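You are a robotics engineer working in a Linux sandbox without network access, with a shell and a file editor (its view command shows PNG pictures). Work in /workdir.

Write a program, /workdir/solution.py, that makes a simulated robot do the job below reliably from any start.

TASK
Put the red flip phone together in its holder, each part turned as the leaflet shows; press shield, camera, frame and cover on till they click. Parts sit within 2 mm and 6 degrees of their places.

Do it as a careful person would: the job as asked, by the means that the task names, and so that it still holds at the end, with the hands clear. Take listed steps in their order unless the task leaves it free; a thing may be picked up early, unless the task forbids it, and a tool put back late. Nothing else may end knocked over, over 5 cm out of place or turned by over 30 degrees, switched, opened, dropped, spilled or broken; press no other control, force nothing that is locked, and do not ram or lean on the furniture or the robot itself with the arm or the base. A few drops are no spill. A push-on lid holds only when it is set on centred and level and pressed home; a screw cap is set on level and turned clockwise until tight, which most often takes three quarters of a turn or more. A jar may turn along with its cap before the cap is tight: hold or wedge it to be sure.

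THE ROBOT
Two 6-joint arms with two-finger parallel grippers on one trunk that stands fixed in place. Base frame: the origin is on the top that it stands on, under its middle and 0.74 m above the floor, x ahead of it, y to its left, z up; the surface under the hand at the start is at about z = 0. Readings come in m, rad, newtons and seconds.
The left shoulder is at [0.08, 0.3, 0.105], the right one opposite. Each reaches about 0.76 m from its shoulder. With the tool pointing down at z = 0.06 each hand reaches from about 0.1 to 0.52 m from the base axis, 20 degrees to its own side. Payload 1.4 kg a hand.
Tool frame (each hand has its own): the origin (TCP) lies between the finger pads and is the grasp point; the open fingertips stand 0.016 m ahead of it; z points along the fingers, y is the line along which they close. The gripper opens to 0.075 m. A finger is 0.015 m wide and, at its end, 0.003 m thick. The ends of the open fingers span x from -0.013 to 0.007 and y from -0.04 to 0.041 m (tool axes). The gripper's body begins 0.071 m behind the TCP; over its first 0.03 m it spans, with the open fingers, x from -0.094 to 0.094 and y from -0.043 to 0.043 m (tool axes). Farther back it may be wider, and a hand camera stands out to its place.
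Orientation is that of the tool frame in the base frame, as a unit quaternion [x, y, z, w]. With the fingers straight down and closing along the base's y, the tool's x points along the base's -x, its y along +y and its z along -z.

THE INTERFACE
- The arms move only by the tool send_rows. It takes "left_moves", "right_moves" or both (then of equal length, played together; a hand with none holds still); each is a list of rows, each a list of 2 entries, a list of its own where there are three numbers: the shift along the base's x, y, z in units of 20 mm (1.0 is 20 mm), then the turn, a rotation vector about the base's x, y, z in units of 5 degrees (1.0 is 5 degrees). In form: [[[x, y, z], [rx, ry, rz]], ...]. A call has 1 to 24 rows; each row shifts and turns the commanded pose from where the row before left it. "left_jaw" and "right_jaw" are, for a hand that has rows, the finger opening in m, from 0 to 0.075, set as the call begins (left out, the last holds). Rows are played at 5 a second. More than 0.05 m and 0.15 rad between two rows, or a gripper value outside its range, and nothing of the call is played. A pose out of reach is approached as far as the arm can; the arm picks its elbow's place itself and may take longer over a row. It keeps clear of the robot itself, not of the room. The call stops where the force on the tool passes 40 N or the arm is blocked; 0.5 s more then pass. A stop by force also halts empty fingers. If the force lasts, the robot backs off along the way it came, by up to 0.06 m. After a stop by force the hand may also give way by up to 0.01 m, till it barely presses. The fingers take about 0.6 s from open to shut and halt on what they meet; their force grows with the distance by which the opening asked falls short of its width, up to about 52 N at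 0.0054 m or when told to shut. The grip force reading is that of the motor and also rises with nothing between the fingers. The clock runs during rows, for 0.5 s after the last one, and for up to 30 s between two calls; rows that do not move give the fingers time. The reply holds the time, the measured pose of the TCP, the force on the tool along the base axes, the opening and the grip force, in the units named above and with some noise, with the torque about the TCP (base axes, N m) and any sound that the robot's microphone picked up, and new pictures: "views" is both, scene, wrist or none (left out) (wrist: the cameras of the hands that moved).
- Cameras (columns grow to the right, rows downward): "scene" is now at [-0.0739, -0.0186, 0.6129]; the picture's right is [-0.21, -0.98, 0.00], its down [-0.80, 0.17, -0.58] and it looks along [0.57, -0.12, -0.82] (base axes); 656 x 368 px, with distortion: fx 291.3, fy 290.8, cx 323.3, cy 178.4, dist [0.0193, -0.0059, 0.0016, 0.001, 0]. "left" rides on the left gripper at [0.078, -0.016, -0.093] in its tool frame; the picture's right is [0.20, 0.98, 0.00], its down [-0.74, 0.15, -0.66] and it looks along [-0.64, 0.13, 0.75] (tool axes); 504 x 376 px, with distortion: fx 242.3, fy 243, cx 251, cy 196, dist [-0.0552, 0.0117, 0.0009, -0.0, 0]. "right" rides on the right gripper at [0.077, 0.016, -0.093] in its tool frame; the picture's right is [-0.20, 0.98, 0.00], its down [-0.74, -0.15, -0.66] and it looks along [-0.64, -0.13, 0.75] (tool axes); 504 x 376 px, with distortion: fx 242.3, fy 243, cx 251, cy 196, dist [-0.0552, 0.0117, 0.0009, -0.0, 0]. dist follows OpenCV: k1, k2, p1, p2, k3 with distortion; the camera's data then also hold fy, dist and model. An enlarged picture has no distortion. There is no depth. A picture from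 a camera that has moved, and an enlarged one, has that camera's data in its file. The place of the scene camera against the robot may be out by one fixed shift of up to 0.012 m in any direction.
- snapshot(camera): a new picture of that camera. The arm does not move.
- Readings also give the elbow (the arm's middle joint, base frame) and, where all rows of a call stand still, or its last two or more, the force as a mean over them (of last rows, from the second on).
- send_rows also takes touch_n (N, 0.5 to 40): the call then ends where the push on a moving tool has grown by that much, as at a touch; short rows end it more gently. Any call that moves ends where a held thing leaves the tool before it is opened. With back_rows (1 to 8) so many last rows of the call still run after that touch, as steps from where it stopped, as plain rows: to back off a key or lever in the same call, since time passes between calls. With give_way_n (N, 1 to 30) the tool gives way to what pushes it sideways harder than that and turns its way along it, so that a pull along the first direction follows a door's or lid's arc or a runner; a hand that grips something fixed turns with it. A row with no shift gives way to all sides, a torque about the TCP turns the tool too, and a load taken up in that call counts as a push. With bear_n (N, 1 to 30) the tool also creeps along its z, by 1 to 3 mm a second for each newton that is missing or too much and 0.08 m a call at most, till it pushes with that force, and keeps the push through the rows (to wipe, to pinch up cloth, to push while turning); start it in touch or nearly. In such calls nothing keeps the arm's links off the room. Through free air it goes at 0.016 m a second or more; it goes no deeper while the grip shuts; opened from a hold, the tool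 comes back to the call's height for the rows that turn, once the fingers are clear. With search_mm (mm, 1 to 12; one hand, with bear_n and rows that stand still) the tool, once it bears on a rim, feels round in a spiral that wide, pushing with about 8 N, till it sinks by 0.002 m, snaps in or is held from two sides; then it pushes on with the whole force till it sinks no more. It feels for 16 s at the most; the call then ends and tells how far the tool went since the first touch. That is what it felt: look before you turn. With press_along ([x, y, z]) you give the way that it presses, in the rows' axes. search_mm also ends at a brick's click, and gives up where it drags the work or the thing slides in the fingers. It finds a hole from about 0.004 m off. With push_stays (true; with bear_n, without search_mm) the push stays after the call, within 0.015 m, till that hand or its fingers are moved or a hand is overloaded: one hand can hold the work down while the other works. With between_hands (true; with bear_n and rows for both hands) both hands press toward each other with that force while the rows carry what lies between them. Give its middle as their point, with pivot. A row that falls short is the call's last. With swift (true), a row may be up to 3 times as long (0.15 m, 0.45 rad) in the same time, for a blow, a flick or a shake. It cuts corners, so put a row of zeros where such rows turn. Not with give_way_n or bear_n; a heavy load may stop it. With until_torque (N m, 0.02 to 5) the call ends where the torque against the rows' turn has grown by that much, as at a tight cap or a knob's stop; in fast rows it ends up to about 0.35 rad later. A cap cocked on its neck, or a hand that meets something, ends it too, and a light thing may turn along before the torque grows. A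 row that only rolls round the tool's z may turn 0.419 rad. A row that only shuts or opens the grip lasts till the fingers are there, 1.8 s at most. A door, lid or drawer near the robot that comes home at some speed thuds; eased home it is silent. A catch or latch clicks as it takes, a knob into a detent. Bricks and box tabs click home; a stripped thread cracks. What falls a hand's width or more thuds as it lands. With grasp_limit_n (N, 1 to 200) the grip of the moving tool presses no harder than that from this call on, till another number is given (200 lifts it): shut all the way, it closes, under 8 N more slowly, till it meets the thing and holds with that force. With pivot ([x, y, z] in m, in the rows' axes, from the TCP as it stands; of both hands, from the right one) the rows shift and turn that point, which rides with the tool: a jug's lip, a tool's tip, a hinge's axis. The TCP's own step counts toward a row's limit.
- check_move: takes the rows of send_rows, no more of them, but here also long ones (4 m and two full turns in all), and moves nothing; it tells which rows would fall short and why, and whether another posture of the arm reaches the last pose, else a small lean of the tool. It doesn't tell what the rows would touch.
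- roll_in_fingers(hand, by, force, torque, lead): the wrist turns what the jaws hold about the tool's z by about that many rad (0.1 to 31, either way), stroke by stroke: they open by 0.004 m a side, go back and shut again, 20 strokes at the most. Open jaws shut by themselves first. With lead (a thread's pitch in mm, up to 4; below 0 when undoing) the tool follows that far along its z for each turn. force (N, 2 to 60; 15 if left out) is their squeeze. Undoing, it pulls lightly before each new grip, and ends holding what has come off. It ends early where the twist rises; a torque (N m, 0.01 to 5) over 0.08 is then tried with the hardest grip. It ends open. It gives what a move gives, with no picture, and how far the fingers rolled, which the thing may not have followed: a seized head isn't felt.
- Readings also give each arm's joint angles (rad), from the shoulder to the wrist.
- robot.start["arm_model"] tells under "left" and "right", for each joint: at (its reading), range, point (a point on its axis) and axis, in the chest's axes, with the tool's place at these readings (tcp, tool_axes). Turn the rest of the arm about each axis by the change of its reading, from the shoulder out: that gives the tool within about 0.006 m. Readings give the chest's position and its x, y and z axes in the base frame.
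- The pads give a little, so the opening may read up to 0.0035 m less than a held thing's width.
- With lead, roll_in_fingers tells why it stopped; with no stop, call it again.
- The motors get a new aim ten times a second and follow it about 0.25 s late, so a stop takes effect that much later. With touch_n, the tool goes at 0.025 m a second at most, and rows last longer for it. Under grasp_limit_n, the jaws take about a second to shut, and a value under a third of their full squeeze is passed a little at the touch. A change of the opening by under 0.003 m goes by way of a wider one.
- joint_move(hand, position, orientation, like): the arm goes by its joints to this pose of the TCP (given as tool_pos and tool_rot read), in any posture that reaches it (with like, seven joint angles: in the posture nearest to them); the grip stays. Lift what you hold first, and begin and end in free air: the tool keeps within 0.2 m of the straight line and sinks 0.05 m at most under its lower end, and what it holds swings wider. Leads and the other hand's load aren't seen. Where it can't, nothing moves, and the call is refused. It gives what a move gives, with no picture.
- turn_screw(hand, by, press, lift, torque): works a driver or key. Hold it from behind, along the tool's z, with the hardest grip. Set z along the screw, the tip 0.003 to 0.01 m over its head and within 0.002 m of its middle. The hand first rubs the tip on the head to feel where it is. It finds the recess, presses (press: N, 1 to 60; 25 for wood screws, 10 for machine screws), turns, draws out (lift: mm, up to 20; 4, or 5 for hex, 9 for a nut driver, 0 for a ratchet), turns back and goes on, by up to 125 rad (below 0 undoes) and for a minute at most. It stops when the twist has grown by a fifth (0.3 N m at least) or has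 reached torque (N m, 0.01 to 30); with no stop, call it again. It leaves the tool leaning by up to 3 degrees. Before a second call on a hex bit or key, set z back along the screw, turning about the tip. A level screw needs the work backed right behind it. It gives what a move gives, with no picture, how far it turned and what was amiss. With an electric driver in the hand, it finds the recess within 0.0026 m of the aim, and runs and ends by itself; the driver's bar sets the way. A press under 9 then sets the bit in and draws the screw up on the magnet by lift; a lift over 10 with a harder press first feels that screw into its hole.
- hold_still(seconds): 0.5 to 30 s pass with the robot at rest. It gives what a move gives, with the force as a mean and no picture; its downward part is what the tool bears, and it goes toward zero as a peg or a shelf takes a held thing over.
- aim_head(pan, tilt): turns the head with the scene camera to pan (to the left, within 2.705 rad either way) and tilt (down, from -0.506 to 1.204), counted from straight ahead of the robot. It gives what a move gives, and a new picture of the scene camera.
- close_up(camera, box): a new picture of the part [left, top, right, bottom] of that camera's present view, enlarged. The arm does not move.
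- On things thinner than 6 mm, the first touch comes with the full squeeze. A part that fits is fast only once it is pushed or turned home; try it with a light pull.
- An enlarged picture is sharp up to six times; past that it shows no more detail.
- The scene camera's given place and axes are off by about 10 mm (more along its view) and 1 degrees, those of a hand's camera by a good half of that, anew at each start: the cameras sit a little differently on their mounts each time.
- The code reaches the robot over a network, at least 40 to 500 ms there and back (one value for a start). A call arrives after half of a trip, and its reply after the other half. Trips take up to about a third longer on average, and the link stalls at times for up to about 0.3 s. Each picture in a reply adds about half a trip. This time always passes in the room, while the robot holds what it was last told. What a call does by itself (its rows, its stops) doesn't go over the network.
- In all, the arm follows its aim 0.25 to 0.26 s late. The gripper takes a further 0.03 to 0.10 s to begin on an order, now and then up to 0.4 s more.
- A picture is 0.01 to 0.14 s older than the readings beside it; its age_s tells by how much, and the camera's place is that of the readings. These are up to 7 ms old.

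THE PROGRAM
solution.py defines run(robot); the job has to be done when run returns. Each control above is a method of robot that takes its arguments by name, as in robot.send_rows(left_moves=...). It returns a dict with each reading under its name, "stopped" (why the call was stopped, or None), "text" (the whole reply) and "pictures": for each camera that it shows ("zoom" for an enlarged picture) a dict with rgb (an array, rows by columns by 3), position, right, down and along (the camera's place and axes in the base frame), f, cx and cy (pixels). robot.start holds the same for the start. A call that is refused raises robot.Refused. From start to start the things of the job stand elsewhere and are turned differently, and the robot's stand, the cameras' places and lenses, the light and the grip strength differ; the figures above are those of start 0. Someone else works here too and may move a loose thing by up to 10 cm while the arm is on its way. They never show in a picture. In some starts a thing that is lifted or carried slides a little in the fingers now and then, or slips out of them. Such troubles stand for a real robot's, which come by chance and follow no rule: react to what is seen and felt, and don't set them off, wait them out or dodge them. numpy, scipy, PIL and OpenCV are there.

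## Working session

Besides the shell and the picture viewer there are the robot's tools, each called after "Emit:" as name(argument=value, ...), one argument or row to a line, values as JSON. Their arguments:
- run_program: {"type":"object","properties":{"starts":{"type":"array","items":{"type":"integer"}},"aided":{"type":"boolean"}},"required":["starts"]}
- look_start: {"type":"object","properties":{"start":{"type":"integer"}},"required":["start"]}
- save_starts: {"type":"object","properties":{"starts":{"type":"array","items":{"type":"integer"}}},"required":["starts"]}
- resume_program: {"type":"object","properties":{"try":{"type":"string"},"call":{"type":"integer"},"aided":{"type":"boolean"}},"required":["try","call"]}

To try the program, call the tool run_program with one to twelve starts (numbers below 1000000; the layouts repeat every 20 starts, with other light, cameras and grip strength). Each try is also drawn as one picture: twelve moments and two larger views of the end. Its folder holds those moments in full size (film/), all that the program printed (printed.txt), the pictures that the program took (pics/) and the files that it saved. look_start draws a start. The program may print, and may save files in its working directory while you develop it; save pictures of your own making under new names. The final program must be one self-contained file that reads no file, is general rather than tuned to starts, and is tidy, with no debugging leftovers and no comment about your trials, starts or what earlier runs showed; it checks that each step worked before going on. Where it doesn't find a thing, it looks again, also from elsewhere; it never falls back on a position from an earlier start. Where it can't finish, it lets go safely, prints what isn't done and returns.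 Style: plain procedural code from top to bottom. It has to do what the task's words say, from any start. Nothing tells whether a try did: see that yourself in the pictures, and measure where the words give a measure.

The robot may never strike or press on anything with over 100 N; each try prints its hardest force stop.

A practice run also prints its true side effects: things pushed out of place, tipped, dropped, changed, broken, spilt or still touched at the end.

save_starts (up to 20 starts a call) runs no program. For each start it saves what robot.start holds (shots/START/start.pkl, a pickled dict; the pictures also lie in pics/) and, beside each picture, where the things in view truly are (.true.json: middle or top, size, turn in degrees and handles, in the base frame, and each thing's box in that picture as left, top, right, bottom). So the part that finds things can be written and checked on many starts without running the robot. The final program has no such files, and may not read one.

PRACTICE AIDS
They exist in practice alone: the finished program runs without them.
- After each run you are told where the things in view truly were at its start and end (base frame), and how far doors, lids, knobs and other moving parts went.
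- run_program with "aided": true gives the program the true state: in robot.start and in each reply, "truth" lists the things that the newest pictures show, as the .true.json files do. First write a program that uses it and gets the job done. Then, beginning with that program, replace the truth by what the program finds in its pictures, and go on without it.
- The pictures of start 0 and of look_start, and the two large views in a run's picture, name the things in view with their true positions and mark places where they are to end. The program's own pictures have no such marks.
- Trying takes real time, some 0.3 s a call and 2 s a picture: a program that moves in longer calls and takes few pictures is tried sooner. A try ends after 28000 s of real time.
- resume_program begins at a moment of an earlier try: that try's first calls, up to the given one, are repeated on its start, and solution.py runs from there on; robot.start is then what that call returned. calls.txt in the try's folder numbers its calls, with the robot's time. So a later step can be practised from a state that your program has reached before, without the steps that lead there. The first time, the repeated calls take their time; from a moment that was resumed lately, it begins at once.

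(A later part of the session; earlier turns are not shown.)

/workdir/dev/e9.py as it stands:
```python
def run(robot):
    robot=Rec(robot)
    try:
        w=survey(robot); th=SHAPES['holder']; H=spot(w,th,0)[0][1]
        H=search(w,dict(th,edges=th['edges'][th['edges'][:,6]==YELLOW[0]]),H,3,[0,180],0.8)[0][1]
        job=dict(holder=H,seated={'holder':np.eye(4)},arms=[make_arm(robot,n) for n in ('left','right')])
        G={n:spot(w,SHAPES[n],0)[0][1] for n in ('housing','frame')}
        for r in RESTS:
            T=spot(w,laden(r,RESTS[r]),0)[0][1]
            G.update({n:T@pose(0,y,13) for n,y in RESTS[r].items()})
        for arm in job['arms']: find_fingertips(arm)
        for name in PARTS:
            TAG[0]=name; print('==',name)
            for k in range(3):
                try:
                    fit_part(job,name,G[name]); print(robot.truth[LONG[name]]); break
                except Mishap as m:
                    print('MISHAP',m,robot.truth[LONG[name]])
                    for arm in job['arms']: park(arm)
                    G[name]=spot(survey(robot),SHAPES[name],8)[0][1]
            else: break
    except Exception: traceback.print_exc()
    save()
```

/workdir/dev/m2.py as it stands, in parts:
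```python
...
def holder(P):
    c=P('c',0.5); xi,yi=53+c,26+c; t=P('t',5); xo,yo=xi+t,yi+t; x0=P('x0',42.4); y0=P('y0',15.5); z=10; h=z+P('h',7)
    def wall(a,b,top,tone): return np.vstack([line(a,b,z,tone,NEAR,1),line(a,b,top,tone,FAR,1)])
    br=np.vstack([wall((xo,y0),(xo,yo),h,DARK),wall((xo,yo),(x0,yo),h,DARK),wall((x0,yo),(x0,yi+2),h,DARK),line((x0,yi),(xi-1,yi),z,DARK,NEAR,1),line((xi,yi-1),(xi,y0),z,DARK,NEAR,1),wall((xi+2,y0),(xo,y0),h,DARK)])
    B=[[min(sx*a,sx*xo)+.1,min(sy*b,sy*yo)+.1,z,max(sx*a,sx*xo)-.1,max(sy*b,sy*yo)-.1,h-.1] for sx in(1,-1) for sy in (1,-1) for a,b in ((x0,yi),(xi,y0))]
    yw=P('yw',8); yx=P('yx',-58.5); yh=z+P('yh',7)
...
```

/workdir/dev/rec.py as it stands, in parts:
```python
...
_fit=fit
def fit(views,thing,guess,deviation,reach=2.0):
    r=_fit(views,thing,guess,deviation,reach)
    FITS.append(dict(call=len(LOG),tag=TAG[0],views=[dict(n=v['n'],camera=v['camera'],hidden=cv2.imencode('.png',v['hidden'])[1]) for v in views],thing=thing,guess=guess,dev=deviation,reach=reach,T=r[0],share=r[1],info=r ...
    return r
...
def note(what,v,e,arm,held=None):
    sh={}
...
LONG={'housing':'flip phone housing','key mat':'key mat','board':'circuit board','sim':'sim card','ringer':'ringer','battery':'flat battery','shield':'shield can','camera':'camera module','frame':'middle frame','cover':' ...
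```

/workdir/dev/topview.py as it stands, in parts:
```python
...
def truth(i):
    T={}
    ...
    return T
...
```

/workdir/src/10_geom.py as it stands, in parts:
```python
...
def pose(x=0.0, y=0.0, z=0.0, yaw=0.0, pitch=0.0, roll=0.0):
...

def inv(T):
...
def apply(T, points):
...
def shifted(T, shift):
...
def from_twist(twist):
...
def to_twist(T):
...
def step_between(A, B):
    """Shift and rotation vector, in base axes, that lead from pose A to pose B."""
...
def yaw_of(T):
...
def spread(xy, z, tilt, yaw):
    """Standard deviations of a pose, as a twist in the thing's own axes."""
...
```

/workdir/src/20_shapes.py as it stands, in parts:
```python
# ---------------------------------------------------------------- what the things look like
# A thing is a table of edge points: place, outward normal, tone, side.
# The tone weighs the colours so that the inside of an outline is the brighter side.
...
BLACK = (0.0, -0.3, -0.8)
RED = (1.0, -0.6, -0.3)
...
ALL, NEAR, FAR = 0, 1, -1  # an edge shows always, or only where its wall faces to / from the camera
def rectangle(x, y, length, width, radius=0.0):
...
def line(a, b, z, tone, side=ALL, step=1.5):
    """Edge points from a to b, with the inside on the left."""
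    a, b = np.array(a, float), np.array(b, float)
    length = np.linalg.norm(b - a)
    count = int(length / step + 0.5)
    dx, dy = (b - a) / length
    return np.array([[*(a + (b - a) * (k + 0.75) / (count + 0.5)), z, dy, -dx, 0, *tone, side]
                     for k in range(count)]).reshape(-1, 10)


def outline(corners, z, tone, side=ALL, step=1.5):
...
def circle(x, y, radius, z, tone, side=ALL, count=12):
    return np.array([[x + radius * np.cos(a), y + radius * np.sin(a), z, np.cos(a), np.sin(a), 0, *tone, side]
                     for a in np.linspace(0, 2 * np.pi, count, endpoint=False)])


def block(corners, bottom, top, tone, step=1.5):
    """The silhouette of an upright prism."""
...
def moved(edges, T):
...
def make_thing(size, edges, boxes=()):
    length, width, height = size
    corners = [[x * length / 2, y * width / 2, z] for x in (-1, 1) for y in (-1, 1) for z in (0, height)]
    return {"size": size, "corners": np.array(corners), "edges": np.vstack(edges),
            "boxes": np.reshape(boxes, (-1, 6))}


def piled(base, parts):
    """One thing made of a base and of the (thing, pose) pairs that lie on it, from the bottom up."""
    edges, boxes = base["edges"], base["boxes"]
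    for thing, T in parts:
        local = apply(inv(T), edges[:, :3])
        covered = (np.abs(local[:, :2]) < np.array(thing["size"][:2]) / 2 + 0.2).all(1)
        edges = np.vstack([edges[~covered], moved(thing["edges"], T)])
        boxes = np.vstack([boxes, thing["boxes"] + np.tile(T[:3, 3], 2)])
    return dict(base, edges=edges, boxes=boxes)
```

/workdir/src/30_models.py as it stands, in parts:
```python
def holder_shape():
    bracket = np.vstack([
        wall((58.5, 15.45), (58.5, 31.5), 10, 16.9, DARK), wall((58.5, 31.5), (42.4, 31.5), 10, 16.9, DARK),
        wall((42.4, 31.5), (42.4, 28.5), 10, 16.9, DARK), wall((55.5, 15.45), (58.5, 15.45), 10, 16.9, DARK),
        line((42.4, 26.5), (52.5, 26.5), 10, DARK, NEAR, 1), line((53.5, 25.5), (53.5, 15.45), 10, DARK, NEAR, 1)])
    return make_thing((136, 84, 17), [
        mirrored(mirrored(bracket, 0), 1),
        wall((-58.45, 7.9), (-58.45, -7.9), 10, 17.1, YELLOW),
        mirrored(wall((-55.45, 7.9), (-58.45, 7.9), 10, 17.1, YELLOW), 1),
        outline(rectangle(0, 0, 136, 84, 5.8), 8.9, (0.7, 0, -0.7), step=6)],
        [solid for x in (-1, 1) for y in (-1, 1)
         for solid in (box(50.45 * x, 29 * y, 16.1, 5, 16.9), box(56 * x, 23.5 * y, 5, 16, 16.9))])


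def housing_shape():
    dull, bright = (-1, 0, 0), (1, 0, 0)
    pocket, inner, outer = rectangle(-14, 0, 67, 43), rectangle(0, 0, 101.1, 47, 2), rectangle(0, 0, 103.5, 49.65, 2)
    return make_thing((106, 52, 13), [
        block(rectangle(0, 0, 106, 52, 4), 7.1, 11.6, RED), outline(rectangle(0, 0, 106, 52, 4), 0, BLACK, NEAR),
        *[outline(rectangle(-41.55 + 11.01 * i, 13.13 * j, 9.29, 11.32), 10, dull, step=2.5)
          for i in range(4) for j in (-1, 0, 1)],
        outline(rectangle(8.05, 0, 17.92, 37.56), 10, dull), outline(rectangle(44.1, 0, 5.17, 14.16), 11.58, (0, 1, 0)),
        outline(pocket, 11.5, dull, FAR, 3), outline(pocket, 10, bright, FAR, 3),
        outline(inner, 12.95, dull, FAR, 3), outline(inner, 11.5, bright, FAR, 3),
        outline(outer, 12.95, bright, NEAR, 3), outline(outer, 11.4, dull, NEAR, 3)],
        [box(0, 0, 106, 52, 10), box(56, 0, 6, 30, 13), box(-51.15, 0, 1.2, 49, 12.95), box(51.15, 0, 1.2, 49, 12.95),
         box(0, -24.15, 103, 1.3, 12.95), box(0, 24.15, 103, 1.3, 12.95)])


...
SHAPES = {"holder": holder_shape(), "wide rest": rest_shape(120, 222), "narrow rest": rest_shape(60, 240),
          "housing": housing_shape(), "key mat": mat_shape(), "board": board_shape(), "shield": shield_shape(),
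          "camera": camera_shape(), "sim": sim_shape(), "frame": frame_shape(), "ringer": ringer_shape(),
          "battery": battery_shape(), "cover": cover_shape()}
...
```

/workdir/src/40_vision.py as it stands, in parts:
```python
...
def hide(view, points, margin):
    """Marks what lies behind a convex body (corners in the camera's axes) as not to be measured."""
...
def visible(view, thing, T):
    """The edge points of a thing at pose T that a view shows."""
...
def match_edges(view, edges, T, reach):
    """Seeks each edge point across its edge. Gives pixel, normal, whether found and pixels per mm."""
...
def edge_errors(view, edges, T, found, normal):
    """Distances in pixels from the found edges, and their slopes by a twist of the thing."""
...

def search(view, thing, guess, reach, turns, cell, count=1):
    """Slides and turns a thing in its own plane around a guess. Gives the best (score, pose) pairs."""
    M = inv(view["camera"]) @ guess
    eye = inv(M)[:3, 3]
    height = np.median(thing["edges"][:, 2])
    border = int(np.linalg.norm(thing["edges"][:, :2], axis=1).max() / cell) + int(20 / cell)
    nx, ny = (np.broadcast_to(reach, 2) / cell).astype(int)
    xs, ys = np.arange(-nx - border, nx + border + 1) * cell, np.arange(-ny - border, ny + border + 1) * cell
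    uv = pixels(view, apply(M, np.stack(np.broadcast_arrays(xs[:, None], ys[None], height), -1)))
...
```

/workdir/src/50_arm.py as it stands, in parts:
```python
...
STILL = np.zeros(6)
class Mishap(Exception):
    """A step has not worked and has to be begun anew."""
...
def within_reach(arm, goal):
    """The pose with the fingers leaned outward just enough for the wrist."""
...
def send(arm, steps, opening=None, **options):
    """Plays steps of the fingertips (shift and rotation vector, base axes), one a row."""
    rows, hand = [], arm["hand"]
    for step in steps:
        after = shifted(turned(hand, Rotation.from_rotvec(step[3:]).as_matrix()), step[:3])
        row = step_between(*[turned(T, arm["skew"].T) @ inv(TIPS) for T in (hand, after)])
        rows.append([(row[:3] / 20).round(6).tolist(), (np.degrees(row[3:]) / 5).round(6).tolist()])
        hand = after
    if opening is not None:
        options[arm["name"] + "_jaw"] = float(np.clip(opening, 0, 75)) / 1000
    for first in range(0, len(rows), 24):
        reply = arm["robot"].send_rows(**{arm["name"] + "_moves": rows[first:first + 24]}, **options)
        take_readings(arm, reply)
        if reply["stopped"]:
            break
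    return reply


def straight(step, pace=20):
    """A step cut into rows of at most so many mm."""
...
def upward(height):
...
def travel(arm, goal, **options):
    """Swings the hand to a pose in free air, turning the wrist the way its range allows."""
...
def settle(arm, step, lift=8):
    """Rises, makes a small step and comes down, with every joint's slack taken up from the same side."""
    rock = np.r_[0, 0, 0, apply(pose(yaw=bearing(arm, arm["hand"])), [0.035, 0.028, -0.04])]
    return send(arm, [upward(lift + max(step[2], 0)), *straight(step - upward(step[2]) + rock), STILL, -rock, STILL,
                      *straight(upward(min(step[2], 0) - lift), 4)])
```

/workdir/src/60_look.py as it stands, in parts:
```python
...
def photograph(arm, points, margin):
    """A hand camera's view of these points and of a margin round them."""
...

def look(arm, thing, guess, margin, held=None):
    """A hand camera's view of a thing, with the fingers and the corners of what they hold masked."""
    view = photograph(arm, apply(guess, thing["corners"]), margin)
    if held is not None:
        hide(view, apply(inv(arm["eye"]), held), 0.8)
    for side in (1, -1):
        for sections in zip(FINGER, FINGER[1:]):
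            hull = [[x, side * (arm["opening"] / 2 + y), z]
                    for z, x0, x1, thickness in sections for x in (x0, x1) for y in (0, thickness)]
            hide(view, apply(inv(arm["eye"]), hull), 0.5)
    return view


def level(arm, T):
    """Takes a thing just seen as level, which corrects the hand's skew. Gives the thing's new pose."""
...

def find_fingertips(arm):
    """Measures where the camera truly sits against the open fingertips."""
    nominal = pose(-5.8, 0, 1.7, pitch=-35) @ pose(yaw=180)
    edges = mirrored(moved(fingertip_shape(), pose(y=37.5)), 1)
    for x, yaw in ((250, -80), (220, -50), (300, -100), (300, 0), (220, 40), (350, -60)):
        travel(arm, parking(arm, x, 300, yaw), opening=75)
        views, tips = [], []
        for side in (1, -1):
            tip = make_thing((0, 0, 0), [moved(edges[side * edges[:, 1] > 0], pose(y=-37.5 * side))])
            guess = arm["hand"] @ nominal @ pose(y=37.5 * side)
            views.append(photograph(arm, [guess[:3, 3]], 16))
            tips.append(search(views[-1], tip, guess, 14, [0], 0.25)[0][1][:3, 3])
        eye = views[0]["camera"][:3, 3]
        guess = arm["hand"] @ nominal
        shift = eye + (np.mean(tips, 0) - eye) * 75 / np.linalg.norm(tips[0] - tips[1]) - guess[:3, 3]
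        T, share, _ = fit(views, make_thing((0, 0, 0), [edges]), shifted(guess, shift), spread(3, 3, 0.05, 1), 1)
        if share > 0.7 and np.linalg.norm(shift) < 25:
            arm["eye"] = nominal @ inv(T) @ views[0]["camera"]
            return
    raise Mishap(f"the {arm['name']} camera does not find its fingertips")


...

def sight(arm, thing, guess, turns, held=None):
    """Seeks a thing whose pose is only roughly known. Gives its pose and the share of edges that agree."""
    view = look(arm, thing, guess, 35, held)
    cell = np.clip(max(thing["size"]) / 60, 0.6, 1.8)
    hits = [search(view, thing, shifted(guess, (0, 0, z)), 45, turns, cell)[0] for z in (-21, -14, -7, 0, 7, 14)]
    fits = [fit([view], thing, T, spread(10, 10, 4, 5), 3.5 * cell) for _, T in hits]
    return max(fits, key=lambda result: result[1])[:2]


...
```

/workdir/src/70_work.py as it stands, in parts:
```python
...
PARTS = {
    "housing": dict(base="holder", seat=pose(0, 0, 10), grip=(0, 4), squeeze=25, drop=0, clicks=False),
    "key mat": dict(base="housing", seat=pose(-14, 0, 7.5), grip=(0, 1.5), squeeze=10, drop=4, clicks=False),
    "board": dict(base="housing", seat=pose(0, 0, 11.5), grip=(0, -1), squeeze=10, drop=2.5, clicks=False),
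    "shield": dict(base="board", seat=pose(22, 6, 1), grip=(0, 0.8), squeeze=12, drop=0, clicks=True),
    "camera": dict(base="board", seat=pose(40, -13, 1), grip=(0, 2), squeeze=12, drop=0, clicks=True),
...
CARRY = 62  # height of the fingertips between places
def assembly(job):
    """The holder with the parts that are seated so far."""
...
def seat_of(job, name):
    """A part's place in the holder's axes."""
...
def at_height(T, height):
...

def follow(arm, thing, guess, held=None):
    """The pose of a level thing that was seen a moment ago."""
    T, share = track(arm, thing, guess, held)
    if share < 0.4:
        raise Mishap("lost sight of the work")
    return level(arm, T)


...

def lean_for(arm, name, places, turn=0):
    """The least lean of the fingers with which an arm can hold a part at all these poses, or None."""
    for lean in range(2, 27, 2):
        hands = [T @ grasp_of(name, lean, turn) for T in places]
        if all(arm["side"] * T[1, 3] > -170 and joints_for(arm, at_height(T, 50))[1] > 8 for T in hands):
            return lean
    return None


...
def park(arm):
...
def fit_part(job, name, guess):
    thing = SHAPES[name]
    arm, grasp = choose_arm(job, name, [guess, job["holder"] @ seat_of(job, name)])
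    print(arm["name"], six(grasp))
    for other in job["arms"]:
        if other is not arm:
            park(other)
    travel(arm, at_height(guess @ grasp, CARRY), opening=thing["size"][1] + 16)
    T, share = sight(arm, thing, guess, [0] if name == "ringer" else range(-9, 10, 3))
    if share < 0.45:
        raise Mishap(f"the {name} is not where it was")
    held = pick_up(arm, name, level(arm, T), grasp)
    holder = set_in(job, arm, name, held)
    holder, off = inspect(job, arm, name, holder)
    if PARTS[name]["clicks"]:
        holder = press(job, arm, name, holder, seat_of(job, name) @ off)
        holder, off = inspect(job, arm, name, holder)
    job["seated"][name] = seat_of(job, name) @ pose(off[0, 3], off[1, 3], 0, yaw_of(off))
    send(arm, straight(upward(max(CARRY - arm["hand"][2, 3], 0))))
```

View /workdir/tmp/a.png

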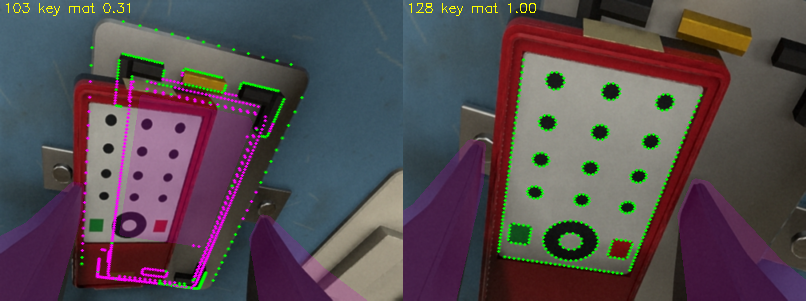

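```bash
cd /workdir
python3 - <<'E'
p='/workdir/src/20_shapes.py'; s=open(p).read()
s=s.replace("place, outward normal, tone, side.","place, outward normal, tone, side, layer in a pile.")
s=s.replace("dy, -dx, 0, *tone, side]","dy, -dx, 0, *tone, side, 0]").replace("reshape(-1, 10)","reshape(-1, 11)").replace("np.sin(a), 0, *tone, side]","np.sin(a), 0, *tone, side, 0]")
s=s.replace("    for thing, T in parts:\n","    for layer, (thing, T) in enumerate(parts, 1):\n")
s=s.replace('''moved(thing["edges"], T)])
''','''moved(thing["edges"], T) + layer * np.eye(11)[10]])
''').replace('''"boxes": np.reshape(boxes, (-1, 6))}''','''"boxes": np.reshape(boxes, (-1, 6)), "layers": 0}''').replace("return dict(base, edges=edges, boxes=boxes)","return dict(base, edges=edges, boxes=boxes, layers=len(parts))")
open(p,'w').write(s)
p='/workdir/src/40_vision.py'; s=open(p).read()
a=s.index('def fit('); b=s.index('def search(')
s=s[:a]+'''def slid(edges, slides):
    """Edge points with each layer of a pile slid by its own small (x, y, turn)."""
    x, y, turn = np.vstack([np.zeros(3), slides])[edges[:, 10].astype(int)].T
    return np.c_[edges[:, 0] + x - turn * edges[:, 1], edges[:, 1] + y + turn * edges[:, 0], edges[:, 2:]]


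def fit(views, thing, guess, deviation, reach=2.0):
    """Fits a thing's pose to the edges in the views, from a guess with the given deviation.

    Gives the pose, the share of its visible edge points that agree, and how far its layers have slid.
    """
    T, share, slides = guess, 0.0, np.zeros((thing["layers"], 3))
    prior = np.diag(1 / np.r_[deviation, np.tile([0.08, 0.08, 0.002], len(slides))] ** 2)
    for reach in [r for r in (6, 4, 3, 2, 1.4, 1, 0.7, 0.5, 0.35, 0.3) if r <= reach]:
        shown = [(view, visible(view, thing, T)) for view in views]
        matches = [(view, edges, *match_edges(view, slid(edges, slides), T, reach)) for view, edges in shown if len(edges)]
        if sum(len(m[1]) for m in matches) < 12:
            return T, 0.0, slides
        layer = np.concatenate([m[1][:, 10:11] for m in matches])
        found = np.concatenate([m[4] for m in matches])
        scale = np.concatenate([m[5] for m in matches])
        limit = np.maximum(reach * scale, 1.6)
        noise = np.hypot(0.5, 0.12 * scale) * max(1.0, reach / 0.5)
        for narrow in (1.5, 1.0, 0.7, 0.7):
            parts = [edge_errors(view, slid(edges, slides), T, uv, normal) for view, edges, uv, normal, _, _ in matches]
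            error, slope = np.concatenate([p[0] for p in parts]), np.vstack([p[1] for p in parts])
            slope = np.hstack([slope] + [slope[:, [0, 1, 5]] * (layer == k + 1) for k in range(len(slides))])
            weight = found * np.maximum(1 - (error / (narrow * limit)) ** 2, 0) ** 2 / noise ** 2
            pull = slope.T @ (weight * error) - prior @ np.r_[to_twist(inv(guess) @ T), slides.ravel()]
            change = np.linalg.solve(slope.T @ (slope * weight[:, None]) + prior, pull)
            T, slides = T @ from_twist(change[:6]), slides + change[6:].reshape(-1, 3)
        share = np.mean(found & (np.abs(error) < np.maximum(0.2 * scale, 1.0)))
    return T, share, slides


'''+s[b:]
open(p,'w').write(s)
p='/workdir/src/30_models.py'; s=open(p).read()
s=s.replace("make_thing((136, 84, 17)","make_thing((117, 63, 22)")
s=s.replace('''        block(rectangle(0, 0, 106, 52, 4), 7.1, 11.6, RED), outline(rectangle(0, 0, 106, 52, 4), 0, BLACK, NEAR),
''','''        sides[(sides[:, 0] > -50) | (np.abs(sides[:, 1]) > 11) | (sides[:, 9] == FAR)],
''').replace('''    return make_thing((106, 52, 13), [''','''    body = rectangle(0, 0, 106, 52, 4)
    sides = np.vstack([block(body, 7.1, 11.6, RED), outline(body, 0, BLACK, NEAR)])
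    return make_thing((106, 52, 13), [''')
open(p,'w').write(s)
p='/workdir/src/50_arm.py'; s=open(p).read()
s=s.replace('''*straight(upward(min(step[2], 0) - lift), 4)])''','''*straight(upward(min(step[2], 0) - lift + 3), 9), upward(-3), STILL, STILL,
                      0.15 * rock + upward(1.3)])''')
s=s.replace('''        if reply["stopped"]:
            break
''','''        if reply["stopped"]:
            raise Mishap(reply["stopped"])
''')
open(p,'w').write(s)
p='/workdir/src/60_look.py'; s=open(p).read()
s=s[:s.index('def sight(')]
s=s.replace('''def look(arm, thing, guess, margin, held=None):
    """A hand camera's view of a thing, with the fingers and the corners of what they hold masked."""
    view = photograph(arm, apply(guess, thing["corners"]), margin)
    if held is not None:
        hide(view, apply(inv(arm["eye"]), held), 0.8)
''','''def look(arm, thing, guess, margin):
    """A hand camera's view of a thing, with the fingers masked."""
    view = photograph(arm, apply(guess, thing["corners"]), margin)
''')
s+='''def without(view, thing, T):
    """The view with a thing at pose T masked."""
    view = dict(view, hidden=view["hidden"].copy())
    hide(view, apply(inv(view["camera"]) @ T, thing["corners"]), 0.6)
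    return view


def sight(view, thing, guess, turns):
    """Fits a thing whose pose is only roughly known."""
    cell = np.clip(max(thing["size"]) / 60, 0.6, 1.8)
    hits = [search(view, thing, shifted(guess, (0, 0, z)), 45, turns, cell)[0] for z in (-21, -14, -7, 0, 7, 14)]
    return max((fit([view], thing, T, spread(10, 10, 4, 5), 3.5 * cell) for _, T in hits), key=lambda result: result[1])


def track(view, thing, guess, deviation):
    """Fits a thing whose pose is known to a few mm."""
    cell = np.clip(max(thing["size"]) / 80, 0.4, 1.2)
    found = search(view, thing, guess, 10, [-2, 0, 2], cell)[0][1]
    starts = (guess, 2), (found, 2), (found, 5)
    return max((fit([view], thing, T, deviation, reach * cell) for T, reach in starts), key=lambda result: result[1])


'''
open(p,'w').write(s)
p='/workdir/src/70_work.py'; s=open(p).read()
a=s.index('def follow('); b=s.index('def lean_for')
s=s[:a]+'''def within(error, tolerance):
    return (np.abs(np.r_[error[:3], np.degrees(error[3:])]) < tolerance).all()


def correct(arm, error):
    """Makes good an error; a small one only in part, as some of it is chance."""
    settle(arm, error * (1 if np.linalg.norm(error[:3]) > 2 else 0.7))


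def in_hand(arm, name, view, held, deviation):
    """The pose of the held part in the hand."""
    T, share, _ = track(view, SHAPES[name], arm["hand"] @ held, deviation)
    if share < 0.4 or abs(arm["opening"] - SHAPES[name]["size"][1]) > 4:
        raise Mishap(f"the {name} is not in the hand")
    return inv(arm["hand"]) @ T


def pick_up(arm, name, T, grasp):
    """Takes a part that the hand hovers over. Gives its pose in the hand."""
    thing = SHAPES[name]
    for height, tolerance in ((thing["size"][2] + 6, [3, 3, 6, 2, 2, 3]), (0, [1.2, 0.8, 0.5, 0.6, 1, 1])):
        for _ in range(8):
            error = step_between(arm["hand"], shifted(T @ grasp, (0, 0, height)))
            note("pick", height, error, arm)
            if within(np.r_[error[:3] @ T[:3, :3], error[3:] @ T[:3, :3]], tolerance):
                break
            correct(arm, error)
            T, share, _ = track(look(arm, thing, T, 9), thing, T, spread(5, 5, 1, 2))
            if share < 0.4:
                raise Mishap(f"the {name} is no longer where it was")
            T = level(arm, T)
    held = inv(arm["hand"]) @ T
    send(arm, [STILL] * 6, opening=0, grasp_limit_n=PARTS[name]["squeeze"])
    note("shut", arm["opening"], held, arm)
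    if abs(arm["opening"] - thing["size"][1]) > 4:
        raise Mishap(f"the fingers have not shut on the {name}")
    send(arm, straight(upward(10), 4) + straight(upward(CARRY - 10 - arm["hand"][2, 3]), 12) + [STILL])
    held = in_hand(arm, name, look(arm, thing, arm["hand"] @ held, 6), held, spread(3, 3, 3, 3))
    note("held", arm["opening"], held, arm)
    return held


def see_phone(job, arm, view, first=False):
    """Measures the holder against the hand, and the seated parts against the holder."""
    if first:
        T, share, slides = sight(view, assembly(job), arm["holder"], range(-8, 9, 2))
    else:
        T, share, slides = track(view, assembly(job), arm["holder"], spread(5, 5, 0.7, 2))
    if share < 0.4:
        raise Mishap("the holder is not in sight")
    arm["holder"] = level(arm, T)
    for name, (x, y, turn) in zip(list(job["seated"])[1:], slides):
        job["seated"][name] = pose(x, y, 0, np.degrees(turn)) @ job["seated"][name]


def set_in(job, arm, name, held):
    """Carries a part over its seat, lets it down and lets go."""
    thing, part = SHAPES[name], PARTS[name]
    small = thing["size"][0] < 30
    travel(arm, at_height(arm["holder"] @ seat_of(job, name) @ inv(held), CARRY))
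    see_phone(job, arm, without(look(arm, SHAPES["holder"], arm["holder"], 30), thing, arm["hand"] @ held), True)
    for last, tolerance in ((False, [1.5, 1.5, 4, 1, 1, 1]), (True, [0.35, 0.35, 0.7, 0.6, 0.8, 0.3])):
        for _ in range(8):
            tips = apply(inv(held), [[x, y * arm["opening"] / 2, 0] for x in (-5, 9) for y in (-1, 1)])
            height = max(part["rim"] + 1 - tips[:, 2].min(), 0.3) if last else 13
            goal = arm["holder"] @ seat_of(job, name) @ pose(z=height)
            error = step_between(arm["hand"] @ held, goal)
            note("set", height, error, arm, held)
            if within(error * np.repeat([1, thing["size"][0] / 100], 3), tolerance):
                break
            error = step_between(arm["hand"], goal @ inv(held))
            if arm["force"][2] > 5:
                error[2] = 0
            correct(arm, error)
            view = look(arm, SHAPES["holder"], arm["holder"], 6)
            held = in_hand(arm, name, view, held, spread(1, 0.05 if small else 1, 1, 1))
            see_phone(job, arm, without(view, thing, arm["hand"] @ held))
    send(arm, [STILL] * 3, opening=thing["size"][1] + 6)
    note("open", arm["opening"], job["seated"][part["base"]], arm)
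    send(arm, straight(upward(20), 6))


def inspect(job, arm, name):
    """Looks at a part in the phone. Gives its pose in the axes of its seat."""
    thing = SHAPES[name]
    send(arm, [STILL] * 2, opening=75)
    view = look(arm, SHAPES["holder"], arm["holder"], 6)
    see_phone(job, arm, without(view, thing, arm["holder"] @ seat_of(job, name)))
    seat = arm["holder"] @ seat_of(job, name)
    view = look(arm, thing, seat, 9) if thing["size"][0] < 30 else dict(view, camera=arm["hand"] @ arm["eye"])
    T, share, _ = track(view, thing, seat, spread(5, 5, 4, 4))
    note("result", share, inv(seat) @ T, arm)
    return inv(seat) @ T


def press(job, arm, name, lies):
    """Presses a part home with the fingertips."""
    thing = SHAPES[name]
    big = thing["size"][0] > 50
    for x in (0, -35, 35) if big else (0,):
        send(arm, [STILL] * 2, opening=40 if big else 1)
        for height in (7, 3):
            goal = within_reach(arm, arm["holder"] @ lies @ pose(x, 0, thing["size"][2] + height + 15, 0, -2))
            settle(arm, step_between(arm["hand"], shifted(goal, (0, 0, -15)) @ pose(x=3)))
            see_phone(job, arm, without(look(arm, SHAPES["holder"], arm["holder"], 6), thing, arm["holder"] @ lies))
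        for k in range(5):
            reply = send(arm, straight(upward(-5), 2))
            note("press", k, inv(arm["holder"] @ lies) @ arm["hand"], arm)
            if "click" in reply["text"] or arm["force"][2] > 28:
                break
        send(arm, straight(upward(20 + 5 * k), 6) + [STILL])
        if "click" in reply["text"]:
            break


'''+s[b:]
s=s[:s.index('    T, share = sight(arm, thing, guess')]+'''    T, share, _ = sight(look(arm, thing, guess, 35), thing, guess, [0] if name == "ringer" else range(-9, 10, 3))
    if share < 0.45:
        raise Mishap(f"the {name} is not where it was")
    held = pick_up(arm, name, level(arm, T), grasp)
    set_in(job, arm, name, held)
    off = inspect(job, arm, name)
    if PARTS[name]["clicks"]:
        press(job, arm, name, seat_of(job, name) @ off)
        off = inspect(job, arm, name)
    job["seated"][name] = seat_of(job, name) @ pose(off[0, 3], off[1, 3], 0, yaw_of(off))
    send(arm, straight(upward(max(CARRY - arm["hand"][2, 3], 0))))


'''
import re
for n,r in {'housing':0,'key mat':5.5,'board':1.5,'shield':-0.5,'camera':1.5,'sim':2.1,'frame':0,'ringer':4.1,'battery':6,'cover':-2}.items():
    s=re.sub(r'("%s": dict\(.*)drop=[\d.]+'%n,r'\1rim=%s'%r,s)
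s=s.replace("grip=(0, 1.5), squeeze=10","grip=(0, 1.9), squeeze=10").replace("grip=(0, -1)","grip=(0, -0.7)")
open(p,'w').write(s)
p='/workdir/dev/e9.py'; s=open(p).read()
s=s.replace("find_fingertips(arm)","find_fingertips(arm); arm['holder']=H").replace("print(robot.truth[LONG[name]])","tr(robot,name)").replace(",robot.truth[LONG[name]])","); tr(robot,name)")
s=s.replace("for arm in job['arms']: park(arm)","for arm in job['arms']: send(arm,[STILL]*3,opening=max(arm['opening']+6,20)); park(arm)")
open(p,'w').write(s)
p='/workdir/dev/rec.py'; s=open(p).read()
s+='''def tr(robot,name):
    t=robot.truth.get(LONG[name]); print('  wall %d'%(time.time()-T0),'sim',robot.last['clock'],*([t['centre'],t['yaw'],t['tilt'],t['foot_top_z']] if t else []))
T0=time.time()
'''
open(p,'w').write(s)
E
./build.sh dev/rec.py dev/e9.py
```

```text
(no output)
```

Emit:
run_program(
  starts=[9,13],
)

```text
start 9: the program ran to its end; ended at 250 s after 153 calls; force stops 0; side effects: none; picture: runs/015_start9/film.png
truly, at the start (base frame, m): flip phone housing middle [0.228, -0.077, 0.007], turned -72.0 degrees; key mat middle [0.368, 0.145, 0.015], turned -64.0 degrees; circuit board middle [0.332, 0.217, 0.015], turned -64.0 degrees; sim card middle [0.434, -0.24, 0.013], turned -100.0 degrees; ringer middle [0.425, -0.289, 0.015], turned -100.0 degrees; flat battery middle [0.414, -0.347, 0.016], turned -100.0 degrees; shield can middle [0.451, -0.148, 0.014], turned -100.0 degrees; camera module middle [0.442, -0.195, 0.016], turned -100.0 degrees; middle frame middle [0.249, -0.214, 0.005], turned -104.0 degrees; battery cover middle [0.295, 0.292, 0.015], turned -64.0 degrees; narrow parts rest middle [0.432, -0.25, 0.007], turned -100.0 degrees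; wide parts rest middle [0.332, 0.217, 0.007], turned -64.0 degrees; case hood middle [0.41, 0.515, 0.04], turned -90.0 degrees; leaflet middle [0.617, -0.047, 0.133], turned -90.0 degrees; contact plate middle [0.35, 0.635, 0.007], turned -90.0 degrees
truly, at the end (base frame, m): flip phone housing middle [0.373, -0.02, 0.017], turned -90.0 degrees; key mat middle [0.37, 0.142, 0.015], turned -65.0 degrees; circuit board middle [0.332, 0.217, 0.015], turned -64.0 degrees; sim card middle [0.434, -0.24, 0.013], turned -100.0 degrees; ringer middle [0.425, -0.289, 0.015], turned -100.0 degrees; flat battery middle [0.414, -0.347, 0.016], turned -100.0 degrees; shield can middle [0.451, -0.148, 0.014], turned -100.0 degrees; middle frame middle [0.249, -0.214, 0.005], turned -104.0 degrees; battery cover middle [0.295, 0.292, 0.015], turned -64.0 degrees; wide parts rest middle [0.332, 0.217, 0.007], turned -64.0 degrees; case hood middle [0.41, 0.515, 0.04], turned -90.0 degrees; narrow parts rest middle [0.432, -0.25, 0.007], turned -100.0 degrees; contact plate middle [0.35, 0.635, 0.007], turned -90.0 degrees; usb board middle [0.46, 0.625, 0.02], turned -90.0 degrees; board rest middle [0.46, 0.625, 0.007], turned -90.0 degrees
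 -0.05]
59 open 57.60 [0.00 0.00 0.00 | 0.00 0.00 0.00] Fz-2 0.80 
62 result 0.81 [0.10 -0.17 -0.29 | -0.31 0.01 -0.46] Fz-2 0.91 
  wall 169 sim 113.6
== key mat
left [0.00 0.00 2.16 | 0.00 -6.00 0.00]
67 pick 9.70 [-15.51 9.76 -35.81 | 0.97 0.87 -2.22] Fz-1 1.00 
69 pick 9.70 [-3.64 -1.68 -0.64 | -0.61 0.87 -0.08] Fz-2 1.00 0.96 
71 pick 9.70 [-0.83 0.73 -0.63 | -0.40 0.06 0.54] Fz-1 0.96 0.96 
71 pick 0.00 [-0.83 0.73 -10.33 | -0.40 0.06 0.54] Fz-1 0.96 0.96 
73 pick 0.00 [1.58 -0.99 -1.53 | -0.32 -0.13 0.37] Fz-2 0.96 0.93 
75 pick 0.00 [-0.13 0.46 -0.73 | -0.69 -0.14 0.45] Fz1 0.93 0.93 
77 pick 0.00 [-1.10 0.45 -1.35 | -0.50 -0.19 0.39] Fz-2 0.93 0.93 
79 pick 0.00 [1.27 -0.06 -1.24 | -0.48 -0.43 0.43] Fz-1 0.93 0.93 
81 pick 0.00 [-1.07 -0.10 -2.52 | -0.32 0.13 0.43] Fz-1 0.93 0.94 
83 pick 0.00 [0.96 -1.06 -1.25 | -0.43 -0.12 0.44] Fz0 0.94 0.93 
85 pick 0.00 [-0.27 1.01 -1.96 | -0.40 -0.16 0.55] Fz-1 0.93 0.94 
88 shut 0.00 [-0.17 -0.23 -3.36 | -0.51 6.12 0.19] Fz1 0.94 0.94 
MISHAP the fingers have not shut on the key mat
  wall 212 sim 158.0
left [0.00 0.00 2.25 | 0.00 -8.00 0.00]
101 pick 9.70 [-17.94 8.71 -35.85 | 0.53 -0.60 -0.26] Fz-1 1.00 
103 pick 9.70 [-0.39 -1.40 -0.82 | -0.75 0.91 -0.37] Fz-2 1.00 0.95 
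103 pick 0.00 [-0.39 -1.40 -10.52 | -0.75 0.91 -0.37] Fz-2 1.00 0.95 
105 pick 0.00 [-1.61 0.46 -2.18 | -0.29 0.06 0.55] Fz-1 0.95 0.93 
107 pick 0.00 [0.49 -0.77 -0.16 | -0.74 -0.20 0.42] Fz-2 0.93 0.91 
109 pick 0.00 [-0.76 1.12 -2.32 | -0.44 -0.23 0.46] Fz-1 0.91 0.92 
111 pick 0.00 [1.94 -0.12 -0.24 | -0.50 -0.15 0.41] Fz2 0.92 0.91 
113 pick 0.00 [-1.33 0.13 -2.06 | -0.31 0.05 0.29] Fz0 0.91 0.93 
115 pick 0.00 [0.09 -0.82 -1.61 | -0.40 -0.33 0.31] Fz-1 0.93 0.93 
117 pick 0.00 [-0.58 2.36 -1.90 | -0.32 0.24 0.48] Fz-1 0.93 0.91 
120 shut 0.00 [1.34 -3.15 -1.87 | -0.86 7.63 0.54] Fz0 0.91 0.90 
MISHAP the fingers have not shut on the key mat
  wall 264 sim 206.5
left [0.00 0.00 2.25 | 0.00 -8.00 0.00]
133 pick 9.70 [-15.26 9.18 -33.21 | 0.76 -0.53 0.17] Fz-2 1.00 
135 pick 9.70 [-4.86 -1.04 -1.13 | -0.65 0.77 -0.04] Fz-1 1.00 0.96 
137 pick 9.70 [2.36 -0.98 -0.70 | -0.43 -0.41 0.21] Fz-2 0.96 0.95 
137 pick 0.00 [2.36 -0.98 -10.40 | -0.43 -0.41 0.21] Fz-2 0.96 0.95 
139 pick 0.00 [-1.13 0.02 -2.85 | -0.36 0.09 0.21] Fz-1 0.95 0.93 
141 pick 0.00 [-0.02 0.61 -0.34 | -0.27 -0.02 0.62] Fz-1 0.93 0.91 
142 shut 0.00 [-0.15 0.55 -2.60 | -0.22 8.09 0.64] Fz-0 0.93 0.91 
MISHAP the fingers have not shut on the key mat
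  wall 297 sim 240.0

start 13: the program ran to its end; ended at 531 s after 398 calls; force stops 0; side effects: none; picture: runs/015_start13/film.png
truly, at the start (base frame, m): flip phone housing middle [0.288, -0.138, 0.007], turned -70.0 degrees; key mat middle [0.305, 0.186, 0.015], turned -84.0 degrees; circuit board middle [0.296, 0.266, 0.015], turned -84.0 degrees; sim card middle [0.425, -0.191, 0.013], turned -90.0 degrees; ringer middle [0.426, -0.241, 0.015], turned -90.0 degrees; flat battery middle [0.426, -0.3, 0.016], turned -90.0 degrees; shield can middle [0.424, -0.098, 0.014], turned -90.0 degrees; camera module middle [0.425, -0.146, 0.016], turned -90.0 degrees; middle frame middle [0.214, 0.041, 0.005], turned -162.0 degrees; battery cover middle [0.287, 0.349, 0.015], turned -84.0 degrees; narrow parts rest middle [0.425, -0.202, 0.007], turned -90.0 degrees; wide parts rest middle [0.296, 0.266, 0.007], turned -84.0 degrees; case hood middle [0.41, 0.565, 0.04], turned -90.0 degrees; leaflet middle [0.622, 0.016, 0.133], turned -89.0 degrees; board rest middle [0.46, 0.675, 0.007], turned -90.0 degrees; contact plate middle [0.35, 0.685, 0.007], turned -90.0 degrees
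truly, at the end (base frame, m): flip phone housing middle [0.373, 0.03, 0.017], turned -90.0 degrees; circuit board middle [0.371, 0.031, 0.024], turned -90.0 degrees; sim card middle [0.425, -0.191, 0.013], turned -90.0 degrees; ringer middle [0.426, -0.241, 0.015], turned -90.0 degrees; flat battery middle [0.426, -0.3, 0.016], turned -90.0 degrees; shield can middle [0.393, 0.037, 0.024], turned -90.0 degrees; middle frame middle [0.214, 0.041, 0.005], turned -162.0 degrees; battery cover middle [0.287, 0.349, 0.015], turned -84.0 degrees; wide parts rest middle [0.296, 0.266, 0.007], turned -84.0 degrees; narrow parts rest middle [0.425, -0.202, 0.007], turned -90.0 degrees; case hood middle [0.41, 0.565, 0.04], turned -90.0 degrees; usb board middle [0.46, 0.675, 0.02], turned -90.0 degrees; board rest middle [0.46, 0.675, 0.007], turned -90.0 degrees
2.43 16.09 -54.67 | -0.98 -0.45 1.67] Fz-3 1.00 1.00 
   ! 366 send_rows ['right hand out of reach, approached as far as the arm can: row 1 (row 1: joint 4 at its end (1 is at the shoulder); short by 0.006 m and 0.0 rad)']
367 pick 12.00 [2.30 16.07 -55.58 | -1.02 -0.34 1.72] Fz-3 1.00 1.00 
   ! 368 send_rows ['right hand out of reach, approached as far as the arm can: row 1 (row 1: joint 4 at its end (1 is at the shoulder); short by 0.006 m and 0.0 rad)']
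369 pick 0.00 [2.16 15.93 -71.78 | -1.22 -0.01 1.72] Fz-2 1.00 1.00 
   ! 370 send_rows ['right hand out of reach, approached as far as the arm can: row 2 (row 2: joint 4 at its end (1 is at the shoulder); short by 0.017 m and 0.052 rad)']
371 pick 0.00 [3.86 16.92 -79.72 | -1.32 0.37 1.82] Fz-3 1.00 1.00 
   ! 372 send_rows ['right hand out of reach, approached as far as the arm can: row 1 (row 1: joint 4 at its end (1 is at the shoulder); short by 0.004 m and 0.0 rad)']
373 pick 0.00 [4.56 17.19 -82.16 | -1.27 0.52 1.91] Fz-3 1.00 1.00 
   ! 374 send_rows ['right hand out of reach, approached as far as the arm can: row 1 (row 1: joint 4 at its end (1 is at the shoulder); short by 0.005 m and 0.0 rad)']
375 pick 0.00 [4.30 17.13 -85.54 | -1.52 0.69 1.91] Fz-4 1.00 1.00 
   ! 376 send_rows ['right hand out of reach, approached as far as the arm can: row 1 (row 1: joint 4 at its end (1 is at the shoulder); short by 0.004 m and 0.0 rad)']
377 pick 0.00 [4.38 16.83 -90.95 | -1.77 1.26 1.94] Fz-2 1.00 1.00 
   ! 378 send_rows ['right hand out of reach, approached as far as the arm can: row 1 (row 1: joint 4 at its end (1 is at the shoulder); short by 0.005 m and 0.0 rad)']
379 pick 0.00 [5.09 17.35 -93.53 | -1.87 1.29 1.92] Fz-3 1.00 1.00 
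   ! 380 send_rows ['right hand out of reach, approached as far as the arm can: row 1 (row 1: joint 4 at its end (1 is at the shoulder); short by 0.005 m and 0.0 rad)']
381 pick 0.00 [4.27 16.76 -96.87 | -2.23 1.73 1.93] Fz-3 1.00 1.00 
   ! 382 send_rows ['right hand out of reach, approached as far as the arm can: row 1 (row 1: joint 4 at its end (1 is at the shoulder); short by 0.005 m and 0.0 rad)']
383 pick 0.00 [1.72 15.00 -101.31 | -2.98 2.71 1.91] Fz0 1.00 1.00 
   ! 384 send_rows ['right hand out of reach, approached as far as the arm can: row 1 (row 1: joint 4 at its end (1 is at the shoulder); short by 0.004 m and 0.0 rad)']
386 shut 0.00 [-36.84 7.47 -106.26 | -1.94 19.37 2.10] Fz-3 1.00 1.00 
MISHAP the fingers have not shut on the camera
  wall 653 sim 521.0
```

```bash
cd /workdir; grep -v ' pick ' runs/015_start9/printed.txt | grep -v 'set 13' | head -120
```

```text
== housing
right [0.00 0.00 4.09 | 0.00 -2.00 0.00]
32 shut 51.80 [0.32 -0.05 -4.38 | 0.08 1.46 0.15] Fz2 0.83 0.82 
34 held 51.80 [0.20 -0.02 -4.43 | 0.08 1.48 0.04] Fz-3 0.82 0.78 
42 set 0.30 [-0.79 -0.98 -15.38 | -0.19 0.34 0.14] Fz-3 0.83 [0.22 0.00 -4.52 | 0.19 1.44 0.08]
44 set 0.30 [4.67 3.23 -7.39 | 0.41 0.12 0.31] Fz1 0.90 [0.47 -0.08 -4.61 | 0.01 -0.20 0.06]
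46 set 0.30 [-0.34 -0.12 -0.08 | -0.00 0.34 0.37] Fz5 0.79 [0.64 -0.05 -4.65 | 0.06 -1.27 0.07]
48 set 0.30 [-1.47 -3.19 -6.10 | -1.35 -0.32 1.02] Fz4 0.80 [0.68 0.06 -4.39 | 0.48 -0.84 -0.13]
50 set 0.30 [-0.08 0.38 -0.01 | 0.07 0.33 -0.05] Fz2 0.79 [0.77 0.05 -4.30 | 0.63 -1.47 -0.14]
52 set 0.30 [-0.51 0.04 -0.04 | -0.07 0.28 0.30] Fz1 0.79 [0.88 0.06 -4.34 | 0.76 -2.29 -0.10]
54 set 0.30 [-0.35 0.11 0.22 | 0.02 0.21 0.40] Fz1 0.79 [0.95 0.05 -4.31 | 0.77 -2.88 -0.09]
56 set 0.30 [-0.43 0.03 0.17 | -0.14 0.21 0.47] Fz1 0.80 [1.08 0.11 -4.36 | 0.86 -3.50 -0.05]
59 open 57.60 [0.00 0.00 0.00 | 0.00 0.00 0.00] Fz-2 0.80 
62 result 0.81 [0.10 -0.17 -0.29 | -0.31 0.01 -0.46] Fz-2 0.91 
  wall 169 sim 113.6
== key mat
left [0.00 0.00 2.16 | 0.00 -6.00 0.00]
88 shut 0.00 [-0.17 -0.23 -3.36 | -0.51 6.12 0.19] Fz1 0.94 0.94 
MISHAP the fingers have not shut on the key mat
  wall 212 sim 158.0
left [0.00 0.00 2.25 | 0.00 -8.00 0.00]
120 shut 0.00 [1.34 -3.15 -1.87 | -0.86 7.63 0.54] Fz0 0.91 0.90 
MISHAP the fingers have not shut on the key mat
  wall 264 sim 206.5
left [0.00 0.00 2.25 | 0.00 -8.00 0.00]
142 shut 0.00 [-0.15 0.55 -2.60 | -0.22 8.09 0.64] Fz-0 0.93 0.91 
MISHAP the fingers have not shut on the key mat
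  wall 297 sim 240.0
```

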